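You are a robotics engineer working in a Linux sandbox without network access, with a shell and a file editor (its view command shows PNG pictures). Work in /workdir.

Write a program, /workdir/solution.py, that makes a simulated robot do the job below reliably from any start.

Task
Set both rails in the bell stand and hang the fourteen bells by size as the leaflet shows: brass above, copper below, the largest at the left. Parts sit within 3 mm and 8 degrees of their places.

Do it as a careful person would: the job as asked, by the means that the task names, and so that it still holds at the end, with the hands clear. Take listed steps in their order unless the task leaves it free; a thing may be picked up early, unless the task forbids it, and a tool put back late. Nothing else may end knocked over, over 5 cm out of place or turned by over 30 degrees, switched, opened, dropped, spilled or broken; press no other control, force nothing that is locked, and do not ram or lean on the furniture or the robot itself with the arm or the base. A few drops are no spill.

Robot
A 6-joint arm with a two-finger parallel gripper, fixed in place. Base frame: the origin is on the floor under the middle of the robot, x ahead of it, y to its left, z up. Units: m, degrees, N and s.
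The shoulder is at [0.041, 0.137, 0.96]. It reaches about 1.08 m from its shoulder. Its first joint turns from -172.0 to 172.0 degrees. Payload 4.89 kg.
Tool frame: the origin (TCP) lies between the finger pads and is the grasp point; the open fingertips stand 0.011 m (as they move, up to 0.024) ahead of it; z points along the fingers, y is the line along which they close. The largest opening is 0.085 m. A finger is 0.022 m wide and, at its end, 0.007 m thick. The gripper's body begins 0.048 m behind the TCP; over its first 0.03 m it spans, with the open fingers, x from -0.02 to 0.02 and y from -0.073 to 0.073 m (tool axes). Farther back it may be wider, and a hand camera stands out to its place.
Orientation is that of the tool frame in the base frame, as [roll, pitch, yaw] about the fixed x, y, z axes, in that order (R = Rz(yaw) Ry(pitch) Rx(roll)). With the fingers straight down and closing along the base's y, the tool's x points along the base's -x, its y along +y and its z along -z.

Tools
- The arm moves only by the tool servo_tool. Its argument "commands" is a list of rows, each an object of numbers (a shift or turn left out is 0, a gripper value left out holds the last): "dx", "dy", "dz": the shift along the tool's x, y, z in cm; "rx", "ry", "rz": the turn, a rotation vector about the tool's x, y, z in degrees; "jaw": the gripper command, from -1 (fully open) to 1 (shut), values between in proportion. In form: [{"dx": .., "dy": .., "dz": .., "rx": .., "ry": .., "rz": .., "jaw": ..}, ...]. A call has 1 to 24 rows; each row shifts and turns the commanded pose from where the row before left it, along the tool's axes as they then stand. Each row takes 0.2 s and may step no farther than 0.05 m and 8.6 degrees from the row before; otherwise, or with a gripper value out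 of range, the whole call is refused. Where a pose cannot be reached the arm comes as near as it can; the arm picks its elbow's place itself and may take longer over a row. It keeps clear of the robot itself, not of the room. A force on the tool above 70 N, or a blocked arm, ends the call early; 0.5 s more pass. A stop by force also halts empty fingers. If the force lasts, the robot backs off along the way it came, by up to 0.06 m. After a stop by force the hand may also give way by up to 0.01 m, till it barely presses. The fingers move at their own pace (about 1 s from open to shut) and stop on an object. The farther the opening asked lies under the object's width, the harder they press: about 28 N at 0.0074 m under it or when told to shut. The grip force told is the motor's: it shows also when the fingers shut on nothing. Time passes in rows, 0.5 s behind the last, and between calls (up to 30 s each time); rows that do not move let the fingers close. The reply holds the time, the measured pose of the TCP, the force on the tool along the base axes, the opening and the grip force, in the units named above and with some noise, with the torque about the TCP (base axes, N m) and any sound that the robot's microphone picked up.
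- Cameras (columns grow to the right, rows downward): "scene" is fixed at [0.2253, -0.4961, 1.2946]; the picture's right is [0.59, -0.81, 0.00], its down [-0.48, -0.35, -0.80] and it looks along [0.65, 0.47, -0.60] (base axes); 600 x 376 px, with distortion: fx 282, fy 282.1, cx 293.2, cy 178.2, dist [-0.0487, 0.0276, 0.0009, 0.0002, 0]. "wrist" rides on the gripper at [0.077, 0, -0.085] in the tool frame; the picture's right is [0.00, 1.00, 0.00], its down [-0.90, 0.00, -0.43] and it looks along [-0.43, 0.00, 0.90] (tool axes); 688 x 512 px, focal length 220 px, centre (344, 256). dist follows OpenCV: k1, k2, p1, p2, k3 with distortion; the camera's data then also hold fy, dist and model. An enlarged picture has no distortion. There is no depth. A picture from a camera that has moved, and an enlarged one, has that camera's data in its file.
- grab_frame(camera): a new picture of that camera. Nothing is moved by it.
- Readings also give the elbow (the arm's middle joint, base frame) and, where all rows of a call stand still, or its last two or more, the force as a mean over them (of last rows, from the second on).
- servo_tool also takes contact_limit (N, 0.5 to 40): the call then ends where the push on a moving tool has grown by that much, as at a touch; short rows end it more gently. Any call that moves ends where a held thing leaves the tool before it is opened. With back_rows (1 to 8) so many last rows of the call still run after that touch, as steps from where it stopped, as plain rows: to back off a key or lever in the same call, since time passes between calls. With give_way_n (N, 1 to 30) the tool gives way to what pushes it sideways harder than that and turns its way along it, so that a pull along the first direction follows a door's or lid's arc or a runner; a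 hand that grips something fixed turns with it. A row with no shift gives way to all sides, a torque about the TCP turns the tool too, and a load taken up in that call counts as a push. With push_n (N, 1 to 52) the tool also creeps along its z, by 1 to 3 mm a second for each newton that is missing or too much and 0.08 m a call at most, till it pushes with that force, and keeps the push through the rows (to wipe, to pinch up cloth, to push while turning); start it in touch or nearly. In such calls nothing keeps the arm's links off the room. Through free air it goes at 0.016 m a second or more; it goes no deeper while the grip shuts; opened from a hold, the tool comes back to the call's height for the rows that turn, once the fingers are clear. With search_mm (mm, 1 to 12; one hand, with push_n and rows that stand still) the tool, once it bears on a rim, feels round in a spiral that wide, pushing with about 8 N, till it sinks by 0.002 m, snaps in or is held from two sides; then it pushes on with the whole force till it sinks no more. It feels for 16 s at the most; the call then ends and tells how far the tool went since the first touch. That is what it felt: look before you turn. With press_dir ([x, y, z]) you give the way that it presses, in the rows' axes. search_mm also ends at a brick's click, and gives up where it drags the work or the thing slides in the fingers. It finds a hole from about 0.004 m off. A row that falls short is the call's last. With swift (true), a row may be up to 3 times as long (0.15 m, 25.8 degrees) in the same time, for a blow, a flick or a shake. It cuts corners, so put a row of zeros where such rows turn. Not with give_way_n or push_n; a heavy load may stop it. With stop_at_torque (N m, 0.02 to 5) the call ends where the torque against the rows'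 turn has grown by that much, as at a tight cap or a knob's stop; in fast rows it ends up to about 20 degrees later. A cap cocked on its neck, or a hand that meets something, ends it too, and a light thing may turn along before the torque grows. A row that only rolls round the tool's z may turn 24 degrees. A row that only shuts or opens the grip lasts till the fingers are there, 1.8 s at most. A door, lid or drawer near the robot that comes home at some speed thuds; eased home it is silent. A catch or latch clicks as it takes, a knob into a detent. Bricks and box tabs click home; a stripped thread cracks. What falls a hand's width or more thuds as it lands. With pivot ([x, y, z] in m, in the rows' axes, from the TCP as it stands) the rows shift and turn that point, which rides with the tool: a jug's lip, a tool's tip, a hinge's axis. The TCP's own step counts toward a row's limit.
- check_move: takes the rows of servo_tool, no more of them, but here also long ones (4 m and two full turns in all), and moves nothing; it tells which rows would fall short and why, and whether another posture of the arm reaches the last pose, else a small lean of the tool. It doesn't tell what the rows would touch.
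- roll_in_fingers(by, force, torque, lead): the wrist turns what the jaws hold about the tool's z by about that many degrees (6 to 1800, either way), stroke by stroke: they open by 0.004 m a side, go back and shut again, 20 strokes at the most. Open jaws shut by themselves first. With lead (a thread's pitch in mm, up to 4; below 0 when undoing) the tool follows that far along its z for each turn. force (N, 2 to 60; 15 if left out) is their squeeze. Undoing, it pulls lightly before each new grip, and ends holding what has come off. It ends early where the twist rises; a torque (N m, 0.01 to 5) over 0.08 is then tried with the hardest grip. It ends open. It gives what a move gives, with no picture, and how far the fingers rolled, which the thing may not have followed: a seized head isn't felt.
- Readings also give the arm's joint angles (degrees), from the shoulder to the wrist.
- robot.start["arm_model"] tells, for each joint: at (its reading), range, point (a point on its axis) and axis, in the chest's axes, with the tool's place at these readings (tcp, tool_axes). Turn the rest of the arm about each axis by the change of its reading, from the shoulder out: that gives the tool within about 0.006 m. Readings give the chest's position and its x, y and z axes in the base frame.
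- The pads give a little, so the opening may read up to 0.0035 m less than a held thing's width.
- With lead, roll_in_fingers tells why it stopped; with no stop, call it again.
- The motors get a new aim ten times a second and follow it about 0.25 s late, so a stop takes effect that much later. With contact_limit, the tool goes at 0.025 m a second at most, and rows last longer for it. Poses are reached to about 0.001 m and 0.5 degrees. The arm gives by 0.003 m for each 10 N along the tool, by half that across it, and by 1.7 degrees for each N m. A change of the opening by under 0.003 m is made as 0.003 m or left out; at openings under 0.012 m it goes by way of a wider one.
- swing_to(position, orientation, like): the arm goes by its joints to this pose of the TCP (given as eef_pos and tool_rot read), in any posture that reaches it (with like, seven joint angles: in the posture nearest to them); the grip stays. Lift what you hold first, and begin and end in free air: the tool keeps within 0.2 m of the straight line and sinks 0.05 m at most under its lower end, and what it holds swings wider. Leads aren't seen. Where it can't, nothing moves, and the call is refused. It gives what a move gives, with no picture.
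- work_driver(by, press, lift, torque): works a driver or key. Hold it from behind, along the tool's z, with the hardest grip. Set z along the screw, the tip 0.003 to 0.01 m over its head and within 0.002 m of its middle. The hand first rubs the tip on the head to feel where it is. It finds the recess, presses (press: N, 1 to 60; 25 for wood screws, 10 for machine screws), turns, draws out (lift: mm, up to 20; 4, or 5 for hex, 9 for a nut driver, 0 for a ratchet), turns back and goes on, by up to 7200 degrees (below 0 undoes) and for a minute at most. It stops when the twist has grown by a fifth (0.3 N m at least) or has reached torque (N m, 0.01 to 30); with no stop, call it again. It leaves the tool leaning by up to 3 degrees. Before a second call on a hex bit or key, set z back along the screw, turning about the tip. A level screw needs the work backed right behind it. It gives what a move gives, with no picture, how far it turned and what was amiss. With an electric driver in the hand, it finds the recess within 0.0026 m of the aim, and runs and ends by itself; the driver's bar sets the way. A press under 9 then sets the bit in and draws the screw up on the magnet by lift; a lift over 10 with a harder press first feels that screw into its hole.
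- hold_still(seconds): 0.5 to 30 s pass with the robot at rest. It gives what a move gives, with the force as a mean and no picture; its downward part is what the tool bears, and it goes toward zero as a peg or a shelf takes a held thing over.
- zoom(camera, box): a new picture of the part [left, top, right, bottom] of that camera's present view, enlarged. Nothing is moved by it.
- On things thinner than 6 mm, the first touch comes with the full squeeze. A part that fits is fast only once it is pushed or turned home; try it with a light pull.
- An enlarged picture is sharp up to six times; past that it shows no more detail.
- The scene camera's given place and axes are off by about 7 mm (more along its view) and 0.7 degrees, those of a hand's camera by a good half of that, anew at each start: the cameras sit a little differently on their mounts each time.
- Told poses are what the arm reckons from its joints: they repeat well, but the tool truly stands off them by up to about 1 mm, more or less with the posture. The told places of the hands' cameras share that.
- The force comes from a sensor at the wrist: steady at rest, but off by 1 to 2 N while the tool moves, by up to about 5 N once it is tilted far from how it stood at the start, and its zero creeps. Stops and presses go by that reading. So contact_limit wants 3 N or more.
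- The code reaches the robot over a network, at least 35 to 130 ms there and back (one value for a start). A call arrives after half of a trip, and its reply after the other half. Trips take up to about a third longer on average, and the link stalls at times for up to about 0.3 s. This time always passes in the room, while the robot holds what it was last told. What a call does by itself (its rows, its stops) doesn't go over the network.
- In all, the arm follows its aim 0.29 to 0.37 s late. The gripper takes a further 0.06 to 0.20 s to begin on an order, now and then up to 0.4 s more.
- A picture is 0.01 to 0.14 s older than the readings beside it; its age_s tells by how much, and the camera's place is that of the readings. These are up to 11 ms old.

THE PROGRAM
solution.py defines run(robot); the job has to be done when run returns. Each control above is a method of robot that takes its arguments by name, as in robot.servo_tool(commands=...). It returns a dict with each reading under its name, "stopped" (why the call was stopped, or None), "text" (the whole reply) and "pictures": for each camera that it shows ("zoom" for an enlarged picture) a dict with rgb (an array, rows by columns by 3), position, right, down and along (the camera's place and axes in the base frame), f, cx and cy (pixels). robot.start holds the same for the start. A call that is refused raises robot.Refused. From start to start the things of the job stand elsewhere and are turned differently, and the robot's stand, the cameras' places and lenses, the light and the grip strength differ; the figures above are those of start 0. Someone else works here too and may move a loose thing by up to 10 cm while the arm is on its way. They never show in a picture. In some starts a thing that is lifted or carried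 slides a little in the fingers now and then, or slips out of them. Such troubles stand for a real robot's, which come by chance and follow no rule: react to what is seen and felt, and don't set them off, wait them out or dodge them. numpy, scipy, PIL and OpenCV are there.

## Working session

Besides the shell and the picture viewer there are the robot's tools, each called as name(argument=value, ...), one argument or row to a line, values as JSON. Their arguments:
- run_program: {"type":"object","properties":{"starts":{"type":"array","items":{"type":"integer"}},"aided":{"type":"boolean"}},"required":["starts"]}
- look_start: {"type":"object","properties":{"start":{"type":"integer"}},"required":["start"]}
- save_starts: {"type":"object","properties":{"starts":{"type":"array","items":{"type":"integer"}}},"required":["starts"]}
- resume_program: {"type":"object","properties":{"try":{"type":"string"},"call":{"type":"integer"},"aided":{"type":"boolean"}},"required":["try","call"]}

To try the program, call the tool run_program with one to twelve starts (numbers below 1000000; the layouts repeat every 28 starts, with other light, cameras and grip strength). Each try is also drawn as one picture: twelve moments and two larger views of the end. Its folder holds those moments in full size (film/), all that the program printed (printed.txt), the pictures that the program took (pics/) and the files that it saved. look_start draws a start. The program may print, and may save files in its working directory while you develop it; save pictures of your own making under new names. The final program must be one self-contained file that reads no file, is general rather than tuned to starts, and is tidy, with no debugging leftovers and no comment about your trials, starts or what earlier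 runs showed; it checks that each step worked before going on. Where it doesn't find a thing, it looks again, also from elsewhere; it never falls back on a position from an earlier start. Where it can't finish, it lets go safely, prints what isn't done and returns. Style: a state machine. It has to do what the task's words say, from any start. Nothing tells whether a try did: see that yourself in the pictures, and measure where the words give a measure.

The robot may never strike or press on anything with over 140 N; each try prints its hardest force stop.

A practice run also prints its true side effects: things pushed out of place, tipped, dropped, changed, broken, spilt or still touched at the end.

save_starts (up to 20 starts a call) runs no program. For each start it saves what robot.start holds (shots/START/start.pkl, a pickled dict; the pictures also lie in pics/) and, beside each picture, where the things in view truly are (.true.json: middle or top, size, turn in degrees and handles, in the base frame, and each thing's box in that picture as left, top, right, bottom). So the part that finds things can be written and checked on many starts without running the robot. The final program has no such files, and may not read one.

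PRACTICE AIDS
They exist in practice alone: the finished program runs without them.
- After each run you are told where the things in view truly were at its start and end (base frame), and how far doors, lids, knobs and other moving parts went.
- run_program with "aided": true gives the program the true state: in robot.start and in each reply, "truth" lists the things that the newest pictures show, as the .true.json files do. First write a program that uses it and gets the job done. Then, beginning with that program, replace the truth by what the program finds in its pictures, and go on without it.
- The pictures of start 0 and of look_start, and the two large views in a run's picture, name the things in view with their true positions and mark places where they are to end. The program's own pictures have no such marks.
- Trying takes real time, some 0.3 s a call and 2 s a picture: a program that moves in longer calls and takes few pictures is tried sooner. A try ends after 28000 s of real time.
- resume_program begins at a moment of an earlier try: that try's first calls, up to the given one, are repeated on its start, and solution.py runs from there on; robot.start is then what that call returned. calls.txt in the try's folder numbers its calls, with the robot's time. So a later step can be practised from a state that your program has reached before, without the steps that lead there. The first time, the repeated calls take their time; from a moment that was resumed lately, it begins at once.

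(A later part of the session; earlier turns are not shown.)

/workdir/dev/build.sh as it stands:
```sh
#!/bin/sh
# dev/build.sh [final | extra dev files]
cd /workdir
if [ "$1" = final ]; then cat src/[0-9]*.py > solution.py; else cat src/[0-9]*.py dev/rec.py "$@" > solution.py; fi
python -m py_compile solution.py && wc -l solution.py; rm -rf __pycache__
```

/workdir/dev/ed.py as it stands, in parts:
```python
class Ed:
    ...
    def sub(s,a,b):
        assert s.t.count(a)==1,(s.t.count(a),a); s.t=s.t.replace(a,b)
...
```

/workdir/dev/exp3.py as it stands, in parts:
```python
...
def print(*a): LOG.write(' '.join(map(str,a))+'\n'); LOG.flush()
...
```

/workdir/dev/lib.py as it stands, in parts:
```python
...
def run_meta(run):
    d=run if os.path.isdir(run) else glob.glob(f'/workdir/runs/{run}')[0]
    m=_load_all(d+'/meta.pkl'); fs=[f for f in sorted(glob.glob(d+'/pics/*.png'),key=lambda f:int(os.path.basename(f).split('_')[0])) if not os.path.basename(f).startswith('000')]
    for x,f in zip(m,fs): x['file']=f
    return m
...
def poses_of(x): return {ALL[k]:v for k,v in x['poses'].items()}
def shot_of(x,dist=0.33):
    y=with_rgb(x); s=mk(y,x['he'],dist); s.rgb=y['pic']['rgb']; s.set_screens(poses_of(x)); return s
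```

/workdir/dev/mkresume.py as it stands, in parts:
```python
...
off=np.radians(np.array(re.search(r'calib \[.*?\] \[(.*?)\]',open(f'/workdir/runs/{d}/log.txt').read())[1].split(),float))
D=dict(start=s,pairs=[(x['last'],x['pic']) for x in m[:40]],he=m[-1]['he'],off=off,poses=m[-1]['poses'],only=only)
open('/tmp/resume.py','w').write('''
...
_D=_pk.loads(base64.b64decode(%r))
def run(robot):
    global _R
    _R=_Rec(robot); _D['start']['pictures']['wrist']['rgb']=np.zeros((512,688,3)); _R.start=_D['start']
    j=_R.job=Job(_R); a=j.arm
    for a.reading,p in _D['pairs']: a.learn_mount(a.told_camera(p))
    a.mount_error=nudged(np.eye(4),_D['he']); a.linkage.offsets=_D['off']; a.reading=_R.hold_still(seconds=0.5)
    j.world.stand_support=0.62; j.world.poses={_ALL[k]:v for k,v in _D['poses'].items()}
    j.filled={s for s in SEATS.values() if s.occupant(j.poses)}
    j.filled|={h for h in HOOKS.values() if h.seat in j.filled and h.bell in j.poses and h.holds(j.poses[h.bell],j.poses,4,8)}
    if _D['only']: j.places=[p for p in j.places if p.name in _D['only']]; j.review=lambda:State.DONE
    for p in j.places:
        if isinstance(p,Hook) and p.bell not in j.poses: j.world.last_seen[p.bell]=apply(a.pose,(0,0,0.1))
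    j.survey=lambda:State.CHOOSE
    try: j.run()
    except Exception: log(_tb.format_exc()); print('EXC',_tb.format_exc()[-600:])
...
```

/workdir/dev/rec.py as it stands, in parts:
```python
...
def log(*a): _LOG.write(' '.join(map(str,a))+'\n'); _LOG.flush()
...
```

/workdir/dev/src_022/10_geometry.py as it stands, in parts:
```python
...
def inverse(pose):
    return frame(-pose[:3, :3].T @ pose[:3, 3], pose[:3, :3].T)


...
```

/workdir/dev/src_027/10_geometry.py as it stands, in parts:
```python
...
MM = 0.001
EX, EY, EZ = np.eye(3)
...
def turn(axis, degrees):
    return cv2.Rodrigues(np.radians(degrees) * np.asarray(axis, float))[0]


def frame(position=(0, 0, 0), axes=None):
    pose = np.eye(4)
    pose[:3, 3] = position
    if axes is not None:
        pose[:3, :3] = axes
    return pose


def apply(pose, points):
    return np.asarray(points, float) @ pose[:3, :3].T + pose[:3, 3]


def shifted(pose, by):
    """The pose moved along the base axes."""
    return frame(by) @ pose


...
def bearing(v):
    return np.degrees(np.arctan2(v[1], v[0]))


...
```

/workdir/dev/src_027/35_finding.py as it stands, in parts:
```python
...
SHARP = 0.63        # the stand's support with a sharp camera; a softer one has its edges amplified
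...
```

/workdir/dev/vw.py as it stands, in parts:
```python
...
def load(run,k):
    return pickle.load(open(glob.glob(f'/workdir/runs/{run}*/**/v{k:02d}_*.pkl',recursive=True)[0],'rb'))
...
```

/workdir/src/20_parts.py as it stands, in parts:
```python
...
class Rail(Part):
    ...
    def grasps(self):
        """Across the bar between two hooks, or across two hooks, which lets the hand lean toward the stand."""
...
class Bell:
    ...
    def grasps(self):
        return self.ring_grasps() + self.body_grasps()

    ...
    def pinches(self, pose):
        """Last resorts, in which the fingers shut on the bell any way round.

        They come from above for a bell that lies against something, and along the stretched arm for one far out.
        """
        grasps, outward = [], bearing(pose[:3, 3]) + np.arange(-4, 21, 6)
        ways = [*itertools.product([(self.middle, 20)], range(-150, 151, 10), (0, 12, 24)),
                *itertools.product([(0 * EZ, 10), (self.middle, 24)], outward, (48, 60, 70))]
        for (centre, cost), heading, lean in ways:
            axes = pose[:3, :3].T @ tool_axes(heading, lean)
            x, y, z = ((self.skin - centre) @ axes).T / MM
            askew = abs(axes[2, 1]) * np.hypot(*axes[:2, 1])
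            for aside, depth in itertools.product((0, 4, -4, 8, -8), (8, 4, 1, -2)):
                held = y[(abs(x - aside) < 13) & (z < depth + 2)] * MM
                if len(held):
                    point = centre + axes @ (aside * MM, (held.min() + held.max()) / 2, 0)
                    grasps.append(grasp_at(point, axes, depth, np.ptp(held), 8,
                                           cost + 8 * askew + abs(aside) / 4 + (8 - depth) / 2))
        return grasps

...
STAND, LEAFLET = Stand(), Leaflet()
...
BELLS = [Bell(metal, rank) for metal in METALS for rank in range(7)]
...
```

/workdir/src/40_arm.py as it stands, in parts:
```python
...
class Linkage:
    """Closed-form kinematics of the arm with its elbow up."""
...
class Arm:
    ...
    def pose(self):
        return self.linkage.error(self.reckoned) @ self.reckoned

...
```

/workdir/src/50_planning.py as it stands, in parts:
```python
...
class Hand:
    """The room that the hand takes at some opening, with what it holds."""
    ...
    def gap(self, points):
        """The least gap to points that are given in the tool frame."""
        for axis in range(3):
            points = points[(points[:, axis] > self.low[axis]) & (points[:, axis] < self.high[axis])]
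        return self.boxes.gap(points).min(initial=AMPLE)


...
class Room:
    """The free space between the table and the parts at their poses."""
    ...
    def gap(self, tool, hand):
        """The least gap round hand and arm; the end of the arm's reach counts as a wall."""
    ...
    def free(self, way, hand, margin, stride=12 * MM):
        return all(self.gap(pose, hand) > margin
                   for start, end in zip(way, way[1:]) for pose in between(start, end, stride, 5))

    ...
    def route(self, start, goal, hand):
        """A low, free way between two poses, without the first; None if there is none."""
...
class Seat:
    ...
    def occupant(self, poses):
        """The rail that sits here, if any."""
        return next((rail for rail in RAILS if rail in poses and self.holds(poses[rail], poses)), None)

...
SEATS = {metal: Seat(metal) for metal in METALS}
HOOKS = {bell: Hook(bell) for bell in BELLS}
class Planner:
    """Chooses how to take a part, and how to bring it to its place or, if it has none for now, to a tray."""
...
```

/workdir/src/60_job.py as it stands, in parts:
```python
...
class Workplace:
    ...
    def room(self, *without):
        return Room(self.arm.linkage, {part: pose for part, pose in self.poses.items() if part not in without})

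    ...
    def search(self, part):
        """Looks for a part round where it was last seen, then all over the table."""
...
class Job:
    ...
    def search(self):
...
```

```bash
cd /workdir && grep -v "polish identify" runs/028_start1003/log.txt | cut -c1-150; grep "track_stand\|find_stand" runs/027_start1003/log.txt | head -8
```

```text
SEARCH brass bell 3 call 1 t 267.9 real 201 cpu 0
    refresh 7 the leaflet sup 0.01 [-0.0 -0.0 -0.0 | 0.0 -0.0 0.0] 
    refresh 7 a bell tray sup 0.58 [-0.1 0.3 0.9 | -0.1 -0.0 0.0] 
    on_table a bell tray 0.57 (0.7824 0.4391 0.7380 | -0 0 0)
    refresh 7 brass bell 5 sup 0.49 [0.0 -0.2 0.5 | 0.6 -0.6 0.1] 
    refresh 7 brass bell 6 sup 0.45 [0.1 0.0 -0.1 | -0.1 1.7 0.1] 
    polish note_fallen_bell 7 brass bell 3 sup 0.49 (0.9767 0.5962 0.7867 | 1 -1 -29) 
    searched brass bell 3 (0.9769 0.5966 0.7867 | 0 -0 -28)
PICK brass bell 3 call 13 t 290.1 real 233 cpu 14
    confirm 16 brass bell 3 sup 0.70 [0.6 0.1 -0.2 | -0.0 -0.2 0.8] 
    grasp cost 17.0 final False w 3.6/3.0 (-0.0002 -0.0082 -0.0046 | -0 -48 55) CARRY
CARRY brass bell 3 call 19 t 306.1 real 248 cpu 16
SET_DOWN brass bell 3 call 19 t 306.1 real 248 cpu 16
    in_hand 20 brass bell 3 sup 0.30 [0.1 -0.1 1.1 | -0.5 -0.7 -0.2] 
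    in_hand 20 brass bell 3 sup 0.51 [-1.6 -0.7 0.7 | 3.3 -4.6 9.6] 
    in_hand 20 brass bell 3 sup 0.48 [-1.6 -1.6 1.8 | -1.3 1.8 7.0] 
    in_hand 20 brass bell 3 sup 0.48 [-1.7 -0.1 2.1 | -1.7 2.4 -4.3] 
    in_hand 20 brass bell 3 sup 0.51 [-1.7 -2.1 0.7 | 4.8 -4.8 -2.5] 
    in_hand 20 brass bell 3 sup 0.47 [-1.7 1.4 3.5 | -11.5 6.0 11.6] 
    in_hand 22 brass bell 3 sup 0.50 [-0.0 -0.2 -0.8 | -0.0 0.6 0.1] 
    in_hand 22 brass bell 3 sup 0.64 [-0.9 -0.8 0.9 | 1.8 3.1 -10.1] 
    in_hand 22 brass bell 3 sup 0.63 [1.8 -2.3 -0.5 | 2.7 2.0 0.6] 
    in_hand 22 brass bell 3 sup 0.63 [-0.6 -2.1 0.4 | 2.9 -0.1 11.0] 
    in_hand 22 brass bell 3 sup 0.63 [-2.9 -0.7 1.2 | 2.5 -7.2 10.6] 
    in_hand 22 brass bell 3 sup 0.63 [-2.8 -0.8 1.1 | 1.8 -5.9 0.2] 
LOWER brass bell 3 call 23 t 312.6 real 258 cpu 16
   [call 24 t 315.1 stopped in row 10: the force on the tool changed  [0.6867, 0.1223, 0.8062] [0.4, -0.8, 0.8] 0.0036 ]
PICK brass bell 3 call 32 t 325.2 real 274 cpu 20
    confirm 35 brass bell 3 sup 0.72 [-0.3 0.1 -0.0 | -0.1 -0.0 0.5] 
    grasp cost 0.0 final True w 20.8/21.2 (-0.0037 0.0000 -0.0088 | 0 -22 180) CARRY
CARRY brass bell 3 call 38 t 342.6 real 287 cpu 20
    track_stand 41 the stand sup 0.50 [-0.0 0.3 0.1 | 0.0 0.0 -0.0] 
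    on_table the stand 0.42 (0.8851 0.0821 0.7371 | -0 0 1)
    STUCK CARRY the stand is not to be seen
SET_DOWN brass bell 3 call 47 t 353.0 real 302 cpu 22
    in_hand 48 brass bell 3 sup 0.74 [-0.2 -0.1 0.5 | -0.1 -0.5 -0.2] 
    in_hand 50 brass bell 3 sup 0.74 [0.0 -0.0 -0.0 | -0.0 0.0 0.1] 
LOWER brass bell 3 call 51 t 358.2 real 308 cpu 22
   [call 52 t 360.8 stopped in row 10: the force on the tool changed  [0.7076, 0.1197, 0.8067] [0.5, -1.0, 0.9] 0.0208 ]
PICK brass bell 3 call 60 t 371.0 real 322 cpu 26
    confirm 63 brass bell 3 sup 0.76 [0.0 0.0 -0.0 | -0.1 -0.1 0.3] 
    grasp cost 0.0 final True w 20.8/21.2 (-0.0037 0.0000 -0.0088 | 0 -22 180) CARRY
CARRY brass bell 3 call 66 t 385.4 real 334 cpu 26
    track_stand 68 the stand sup 0.51 [0.1 -0.1 0.1 | 0.0 0.0 -0.0] 
    on_table the stand 0.42 (0.8852 0.0822 0.7371 | -0 0 1)
    STUCK CARRY the stand is not to be seen
SET_DOWN brass bell 3 call 74 t 392.7 real 345 cpu 27
    in_hand 75 brass bell 3 sup 0.74 [-0.1 -0.6 0.3 | 0.3 -0.1 0.1] 
    in_hand 77 brass bell 3 sup 0.74 [0.1 -0.1 -0.1 | 0.1 0.1 0.1] 
LOWER brass bell 3 call 78 t 397.8 real 351 cpu 27
   [call 79 t 400.5 stopped in row 10: the force on the tool changed  [0.7075, 0.1195, 0.8069] [-0.1, -0.9, 0.1] 0.0208 ]
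PICK brass bell 3 call 87 t 410.6 real 366 cpu 31
    confirm 90 brass bell 3 sup 0.71 [0.4 0.1 0.3 | 0.1 0.1 0.1] 
    grasp cost 1.1 final True w 20.8/21.2 (-0.0082 0.0000 -0.0026 | 0 -55 180) CARRY
CARRY brass bell 3 call 93 t 425.7 real 378 cpu 31
    track_stand 95 the stand sup 0.53 [0.2 -0.3 0.1 | 0.0 0.0 0.1] 
HANG brass bell 3 call 95 t 429.0 real 382 cpu 31
    in_hand 96 brass bell 3 sup 0.70 [0.2 0.4 0.4 | -0.1 0.4 -0.1] 
    in_hand 98 brass bell 3 sup 0.69 [-0.0 0.0 0.1 | -0.4 0.5 0.3] 
RELEASE brass bell 3 call 99 t 435.2 real 390 cpu 31
CHECK brass bell 3 call 101 t 438.8 real 393 cpu 31
    polish measure_bell 105 brass bell 3 sup 0.69 (0.9092 0.1397 0.9231 | -0 0 0) 
    checked brass bell 3 (True, '[-0.4 0.0 0.9 | 0.2 0.1 -0.7]')
    find_stand 16 the stand sup 0.54 [0.0 0.2 -0.0 | 0.1 -0.0 0.0] 
    track_stand 61 the stand sup 0.66 [-0.3 0.6 -0.1 | 0.0 -0.0 -0.0] 
    track_stand 80 the stand sup 0.53 [0.1 0.3 -0.3 | 0.0 0.0 -0.1] 
    track_stand 100 the stand sup 0.60 [-0.1 -0.8 -0.0 | 0.0 0.0 0.1] 
    track_stand 118 the stand sup 0.57 [0.2 0.2 0.2 | 0.0 0.0 -0.0] 
    track_stand 155 the stand sup 0.54 [0.0 0.1 0.0 | 0.0 -0.0 0.1] 
    track_stand 173 the stand sup 0.55 [-0.1 -0.0 -0.0 | 0.0 -0.0 0.0] 
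    track_stand 192 the stand sup 0.63 [0.2 -0.1 -0.3 | 0.0 0.0 0.0] 
```

```bash
cd /workdir && export OMP_NUM_THREADS=1 && PYTHONPATH=dev python - <<'E'
from ed import Ed
with Ed('src/20_parts.py') as e:
    e.sub('np.arange(-4, 21, 6)','np.arange(-28, 45, 6)')
with Ed('dev/mkresume.py') as e:
    e.sub("j.world.stand_support=0.62;","j.world.stand_support=_D['fs']; a.edge_gain=float(np.clip((SHARP/_D['fs'])**3,1,2));")
    e.sub("D=dict(start=s,","D=dict(fs=float(re.search(r'find_stand \\d+ the stand sup (\\S+)',open(f'/workdir/runs/{d}/log.txt').read())[1]),start=s,")
E
cat > dev/t54.py <<'E'
# moved bells: is there a grasp?
exec(open('/workdir/dev/lib.py').read())
from scipy.optimize import least_squares
runs=sorted(glob.glob('runs/02[345]_start1[012]?'))[int(sys.argv[1])::2]; rng=np.random.default_rng(int(sys.argv[1])); T=time.time(); n=bad=0
S=[]
for r in runs:
    m=run_meta(r); L=Linkage(pickle.load(open('shots/23/start.pkl','rb')))
    E=np.array([x['last']['elbow'] for x in m]); L.base=least_squares(lambda p:np.linalg.norm(E-p[:3],axis=1)-p[3],[0,0,0.96,0.42]).x[:3]
    X={}
    for x in m:
        if x['tag']=='CHECK' and x['part'] is not None: X[x['part']]=x
    S.append((r,L,[(x,shot_of(x).tool) for x in X.values()]))
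while time.time()-T<float(sys.argv[2]):
    r,L,X=S[rng.integers(len(S))]; x,here=X[rng.integers(len(X))]; P=poses_of(x)
    if not all(s.occupant(P) for s in SEATS.values()): continue
    todo=[b for b in BELLS if b in P and P[b][2,3]<P[STAND][2,3]+0.07]
    if not todo: continue
    bell=todo[0]; old=P.pop(bell); room=Room(L,P)
    a=rng.uniform(0,360); p=old[:3,3]+turn(EZ,a)@EX*rng.uniform(0.07,0.1); pose=None
    for z in (0,0.006):
        q=frame((p[0],p[1],P[STAND][2,3]+z+bell.drop),turn(EZ,bearing(old[:3,0])))
        if room.boxes.gap(apply(shifted(q,0.002*EZ),bell.skin*(1.3,1.3,1))).min()>0.0005: pose=q; break
    if pose is None or z>0 and rng.random()<0.6: continue
    P[bell]=pose; pl=Planner(L,P,bell,HOOKS[bell]); n+=1; t=time.time(); res=None
    for g in itertools.islice(pl.grasps([]),30):
        tool=pose@g.pose; before=tool@frame(-45*MM*EZ)
        if pl.room.free([tool,before],Hand(g.opening),1*MM) and Room(L,P).route(here,before,Hand(g.opening)): res=g; break
    if not res or res.cost>9 or time.time()-t>5:
        bad+=not res; print(r[5:],bell.name,(apply(inverse(P[STAND]),pose[:3,3])*1000).round(),'dist %.3f'%np.hypot(*(p-L.base)[:2]),res and 'cost %.0f'%res.cost,'%.0fs'%(time.time()-t),flush=True)
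print(n,bad)
E
(python dev/t54.py 0 300 > /tmp/a.txt 2>&1 & python dev/t54.py 1 300 > /tmp/b.txt 2>&1; wait); cat /tmp/a.txt /tmp/b.txt; grep -n -A32 "^PICK copper bell 7" runs/027_start1003/log.txt | grep -v "polish identify\|refresh" | cut -c1-150 | head -60
```

```text
024_start116 brass bell 3 [124. 436.  48.] dist 1.072 cost 10 2s
024_start116 brass bell 3 [121. 432.  48.] dist 1.068 cost 10 2s
024_start116 copper bell 5 [  60. -260.   39.] dist 1.003 cost 10 2s
023_start106 copper bell 5 [  73. -258.   39.] dist 0.936 cost 10 1s
024_start116 brass bell 6 [ 69. 245.  37.] dist 0.969 cost 14 3s
024_start116 brass bell 3 [129. 419.  48.] dist 1.071 cost 10 2s
023_start104 copper bell 5 [  62. -246.   38.] dist 0.935 cost 10 1s
023_start108 brass bell 6 [ 94. 271.  38.] dist 0.995 cost 10 2s
023_start106 copper bell 5 [  68. -258.   39.] dist 0.931 cost 10 2s
2089 0
023_start109 brass bell 6 [ 93. 269.  37.] dist 1.016 cost 14 2s
023_start109 brass bell 3 [ 78. 509.  49.] dist 1.101 None 3s
023_start109 brass bell 3 [129. 463.  49.] dist 1.124 None 3s
023_start107 brass bell 3 [ 99. 504.  48.] dist 1.089 cost 14 2s
023_start109 brass bell 3 [ 93. 507.  49.] dist 1.113 None 3s
023_start109 brass bell 6 [ 80. 270.  37.] dist 1.004 cost 10 2s
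023_start109 brass bell 3 [106. 321.  49.] dist 1.046 cost 10 2s
023_start107 brass bell 3 [137. 479.  48.] dist 1.109 None 3s
023_start109 brass bell 3 [101. 476.  49.] dist 1.105 None 3s
023_start109 brass bell 3 [123. 469.  49.] dist 1.121 None 3s
023_start107 brass bell 3 [117. 496.  48.] dist 1.100 None 4s
023_start109 brass bell 6 [ 71. 251.  37.] dist 0.989 cost 14 3s
023_start107 brass bell 3 [137. 473.  48.] dist 1.105 None 3s
023_start109 brass bell 6 [ 65. 260.  37.] dist 0.986 cost 12 2s
024_start117 brass bell 6 [ 99. 280.  36.] dist 1.010 cost 10 2s
023_start109 brass bell 3 [123. 467.  49.] dist 1.121 None 4s
023_start107 brass bell 3 [115. 493.  48.] dist 1.096 None 4s
1863 10
326:PICK copper bell 7 call 417 t 750.8 real 938 cpu 91
327-    confirm 420 copper bell 7 sup 0.71 [-0.4 0.1 -0.1 | 0.3 -0.9 -0.3] 
328-    grasp cost 0.0 final True w 20.8/21.2 (0.0037 0.0000 -0.0088 | 0 -22 0) CARRY
329-CARRY copper bell 7 call 423 t 762.3 real 946 cpu 91
330-    track_stand 425 the stand sup 0.63 [0.5 -0.4 -0.1 | 0.0 0.0 0.1] 
331-HANG copper bell 7 call 425 t 765.4 real 950 cpu 91
332-    in_hand 426 copper bell 7 sup 0.69 [-0.1 -0.2 0.1 | 0.1 -0.6 0.2] 
333-SEARCH copper bell 7 call 429 t 772.8 real 957 cpu 91
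334-    polish measure_bell 433 copper bell 7 sup 0.62 (0.8485 -0.0853 0.8239 | 1 -1 45) 
335-    checked copper bell 7 (False, '[0.6 -0.1 1.5 | 1.3 -0.7 44.4]')
336:PICK copper bell 7 call 433 t 777.5 real 961 cpu 91
337-    confirm 436 copper bell 7 sup 0.65 [0.6 -0.1 -0.0 | 0.1 0.0 1.6] 
338-   [call 439 t 790.2 stopped in row 6: the force on the tool changed   [0.8291, -0.0826, 0.8132] [0.0, -0.4, -1.0] 0.0196 ]
339-    grasp cost 10.7 final False w 21.6/24.7 (0.0047 -0.0082 -0.0301 | 0 -60 -60) CHOOSE
340-SEARCH copper bell 7 call 441 t 793.4 real 981 cpu 93
341-    polish measure_bell 445 copper bell 7 sup 0.65 (0.8490 -0.0852 0.8239 | 0 -1 38) 
342-    checked copper bell 7 (False, '[1.0 -0.4 1.4 | 0.7 -0.7 37.0]')
343:PICK copper bell 7 call 445 t 798.0 real 988 cpu 93
344-    confirm 448 copper bell 7 sup 0.72 [0.1 -0.1 0.2 | -0.1 0.1 2.2] 
345-    grasp cost 10.9 final False w 22.8/25.6 (-0.0007 0.0002 -0.0357 | 0 -60 -15) CARRY
346-CARRY copper bell 7 call 451 t 812.5 real 1004 cpu 95
347-SET_DOWN copper bell 7 call 451 t 812.5 real 1004 cpu 95
348-    in_hand 452 copper bell 7 sup 0.52 [0.0 0.3 -0.3 | 1.1 -0.3 -2.2] 
349-    in_hand 452 copper bell 7 sup 0.70 [-1.3 0.5 0.5 | -0.2 -4.4 4.8] 
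350-    in_hand 452 copper bell 7 sup 0.65 [-0.1 -0.7 0.8 | -5.2 13.6 6.5] 
351-    in_hand 452 copper bell 7 sup 0.66 [-3.1 -1.2 -0.7 | -0.4 4.9 -6.0] 
352-    in_hand 452 copper bell 7 sup 0.67 [-1.8 0.1 -0.8 | -5.3 11.1 5.2] 
353-    in_hand 452 copper bell 7 sup 0.67 [-0.3 0.2 -0.8 | -3.4 12.6 -6.1] 
354-    in_hand 454 copper bell 7 sup 0.71 [0.3 0.1 -0.0 | -0.5 0.6 -2.0] 
355-LOWER copper bell 7 call 455 t 815.8 real 1008 cpu 96
356-   [call 456 t 820.0 stopped in row 18: the force on the tool changed  [0.7348, -0.2619, 0.7683] [0.7, -1.4, 1.4] 0.0228 ]
359:PICK copper bell 7 call 464 t 831.4 real 1023 cpu 97
360-    confirm 467 copper bell 7 sup 0.71 [0.7 0.1 0.2 | -0.5 0.1 -1.4] 
361-    grasp cost 0.0 final True w 20.8/21.2 (0.0037 0.0000 -0.0088 | 0 -22 0) CARRY
362-CARRY copper bell 7 call 470 t 843.2 real 1032 cpu 97
363-    track_stand 472 the stand sup 0.63 [0.3 -0.0 -0.2 | 0.0 0.0 0.1] 
364-HANG copper bell 7 call 472 t 846.2 real 1035 cpu 97
365-    in_hand 473 copper bell 7 sup 0.68 [-0.1 -0.4 0.6 | 0.5 0.7 0.2] 
366-    in_hand 475 copper bell 7 sup 0.76 [-0.5 -0.3 0.2 | -0.4 -0.1 -0.6] 
367-   [call 476 t 852.3 stopped in row 6: the force on the tool changed   [0.8438, -0.085, 0.8365] [0.0, -0.9, 0.8] 0.0208 ]
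368-RELEASE copper bell 7 call 476 t 852.3 real 1042 cpu 97
369-CHECK copper bell 7 call 478 t 855.7 real 1047 cpu 97
370-    polish measure_bell 482 copper bell 7 sup 0.63 (0.8487 -0.0845 0.8235 | 2 -1 1) 
371-    checked copper bell 7 (True, '[0.8 0.1 1.0 | 2.3 -0.8 -0.3]')
372-SEARCH brass bell 3 call 482 t 860.1 real 1051 cpu 97
374-    searched brass bell 3 (0.9772 0.5963 0.7860 | -1 1 152)
375-PICK brass bell 3 call 488 t 869.6 real 1058 cpu 98
376-    STUCK PICK there is no way to grasp brass bell 3
377-SEARCH brass bell 3 call 488 t 869.6 real 1061 cpu 100
379-    polish note_fallen_bell 494 brass bell 3 sup 0.51 (0.9763 0.5960 0.7868 | 1 -1 -29) 
382-    searched brass bell 3 (0.9772 0.5962 0.7866 | 0 -0 -27)
383-PICK brass bell 3 call 500 t 898.4 real 1097 cpu 118
384-    STUCK PICK there is no way to grasp brass bell 3
385-SEARCH brass bell 3 call 500 t 898.4 real 1100 cpu 120
387-    searched brass bell 3 (0.9771 0.5963 0.7864 | -1 1 152)
388-PICK brass bell 3 call 506 t 908.3 real 1108 cpu 121
389-    STUCK PICK there is no way to grasp brass bell 3
390-SEARCH brass bell 3 call 506 t 908.3 real 1110 cpu 123
```

```bash
cd /workdir && dev/build.sh && awk 'length>120' src/*.py
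```

```text
2079 solution.py
```

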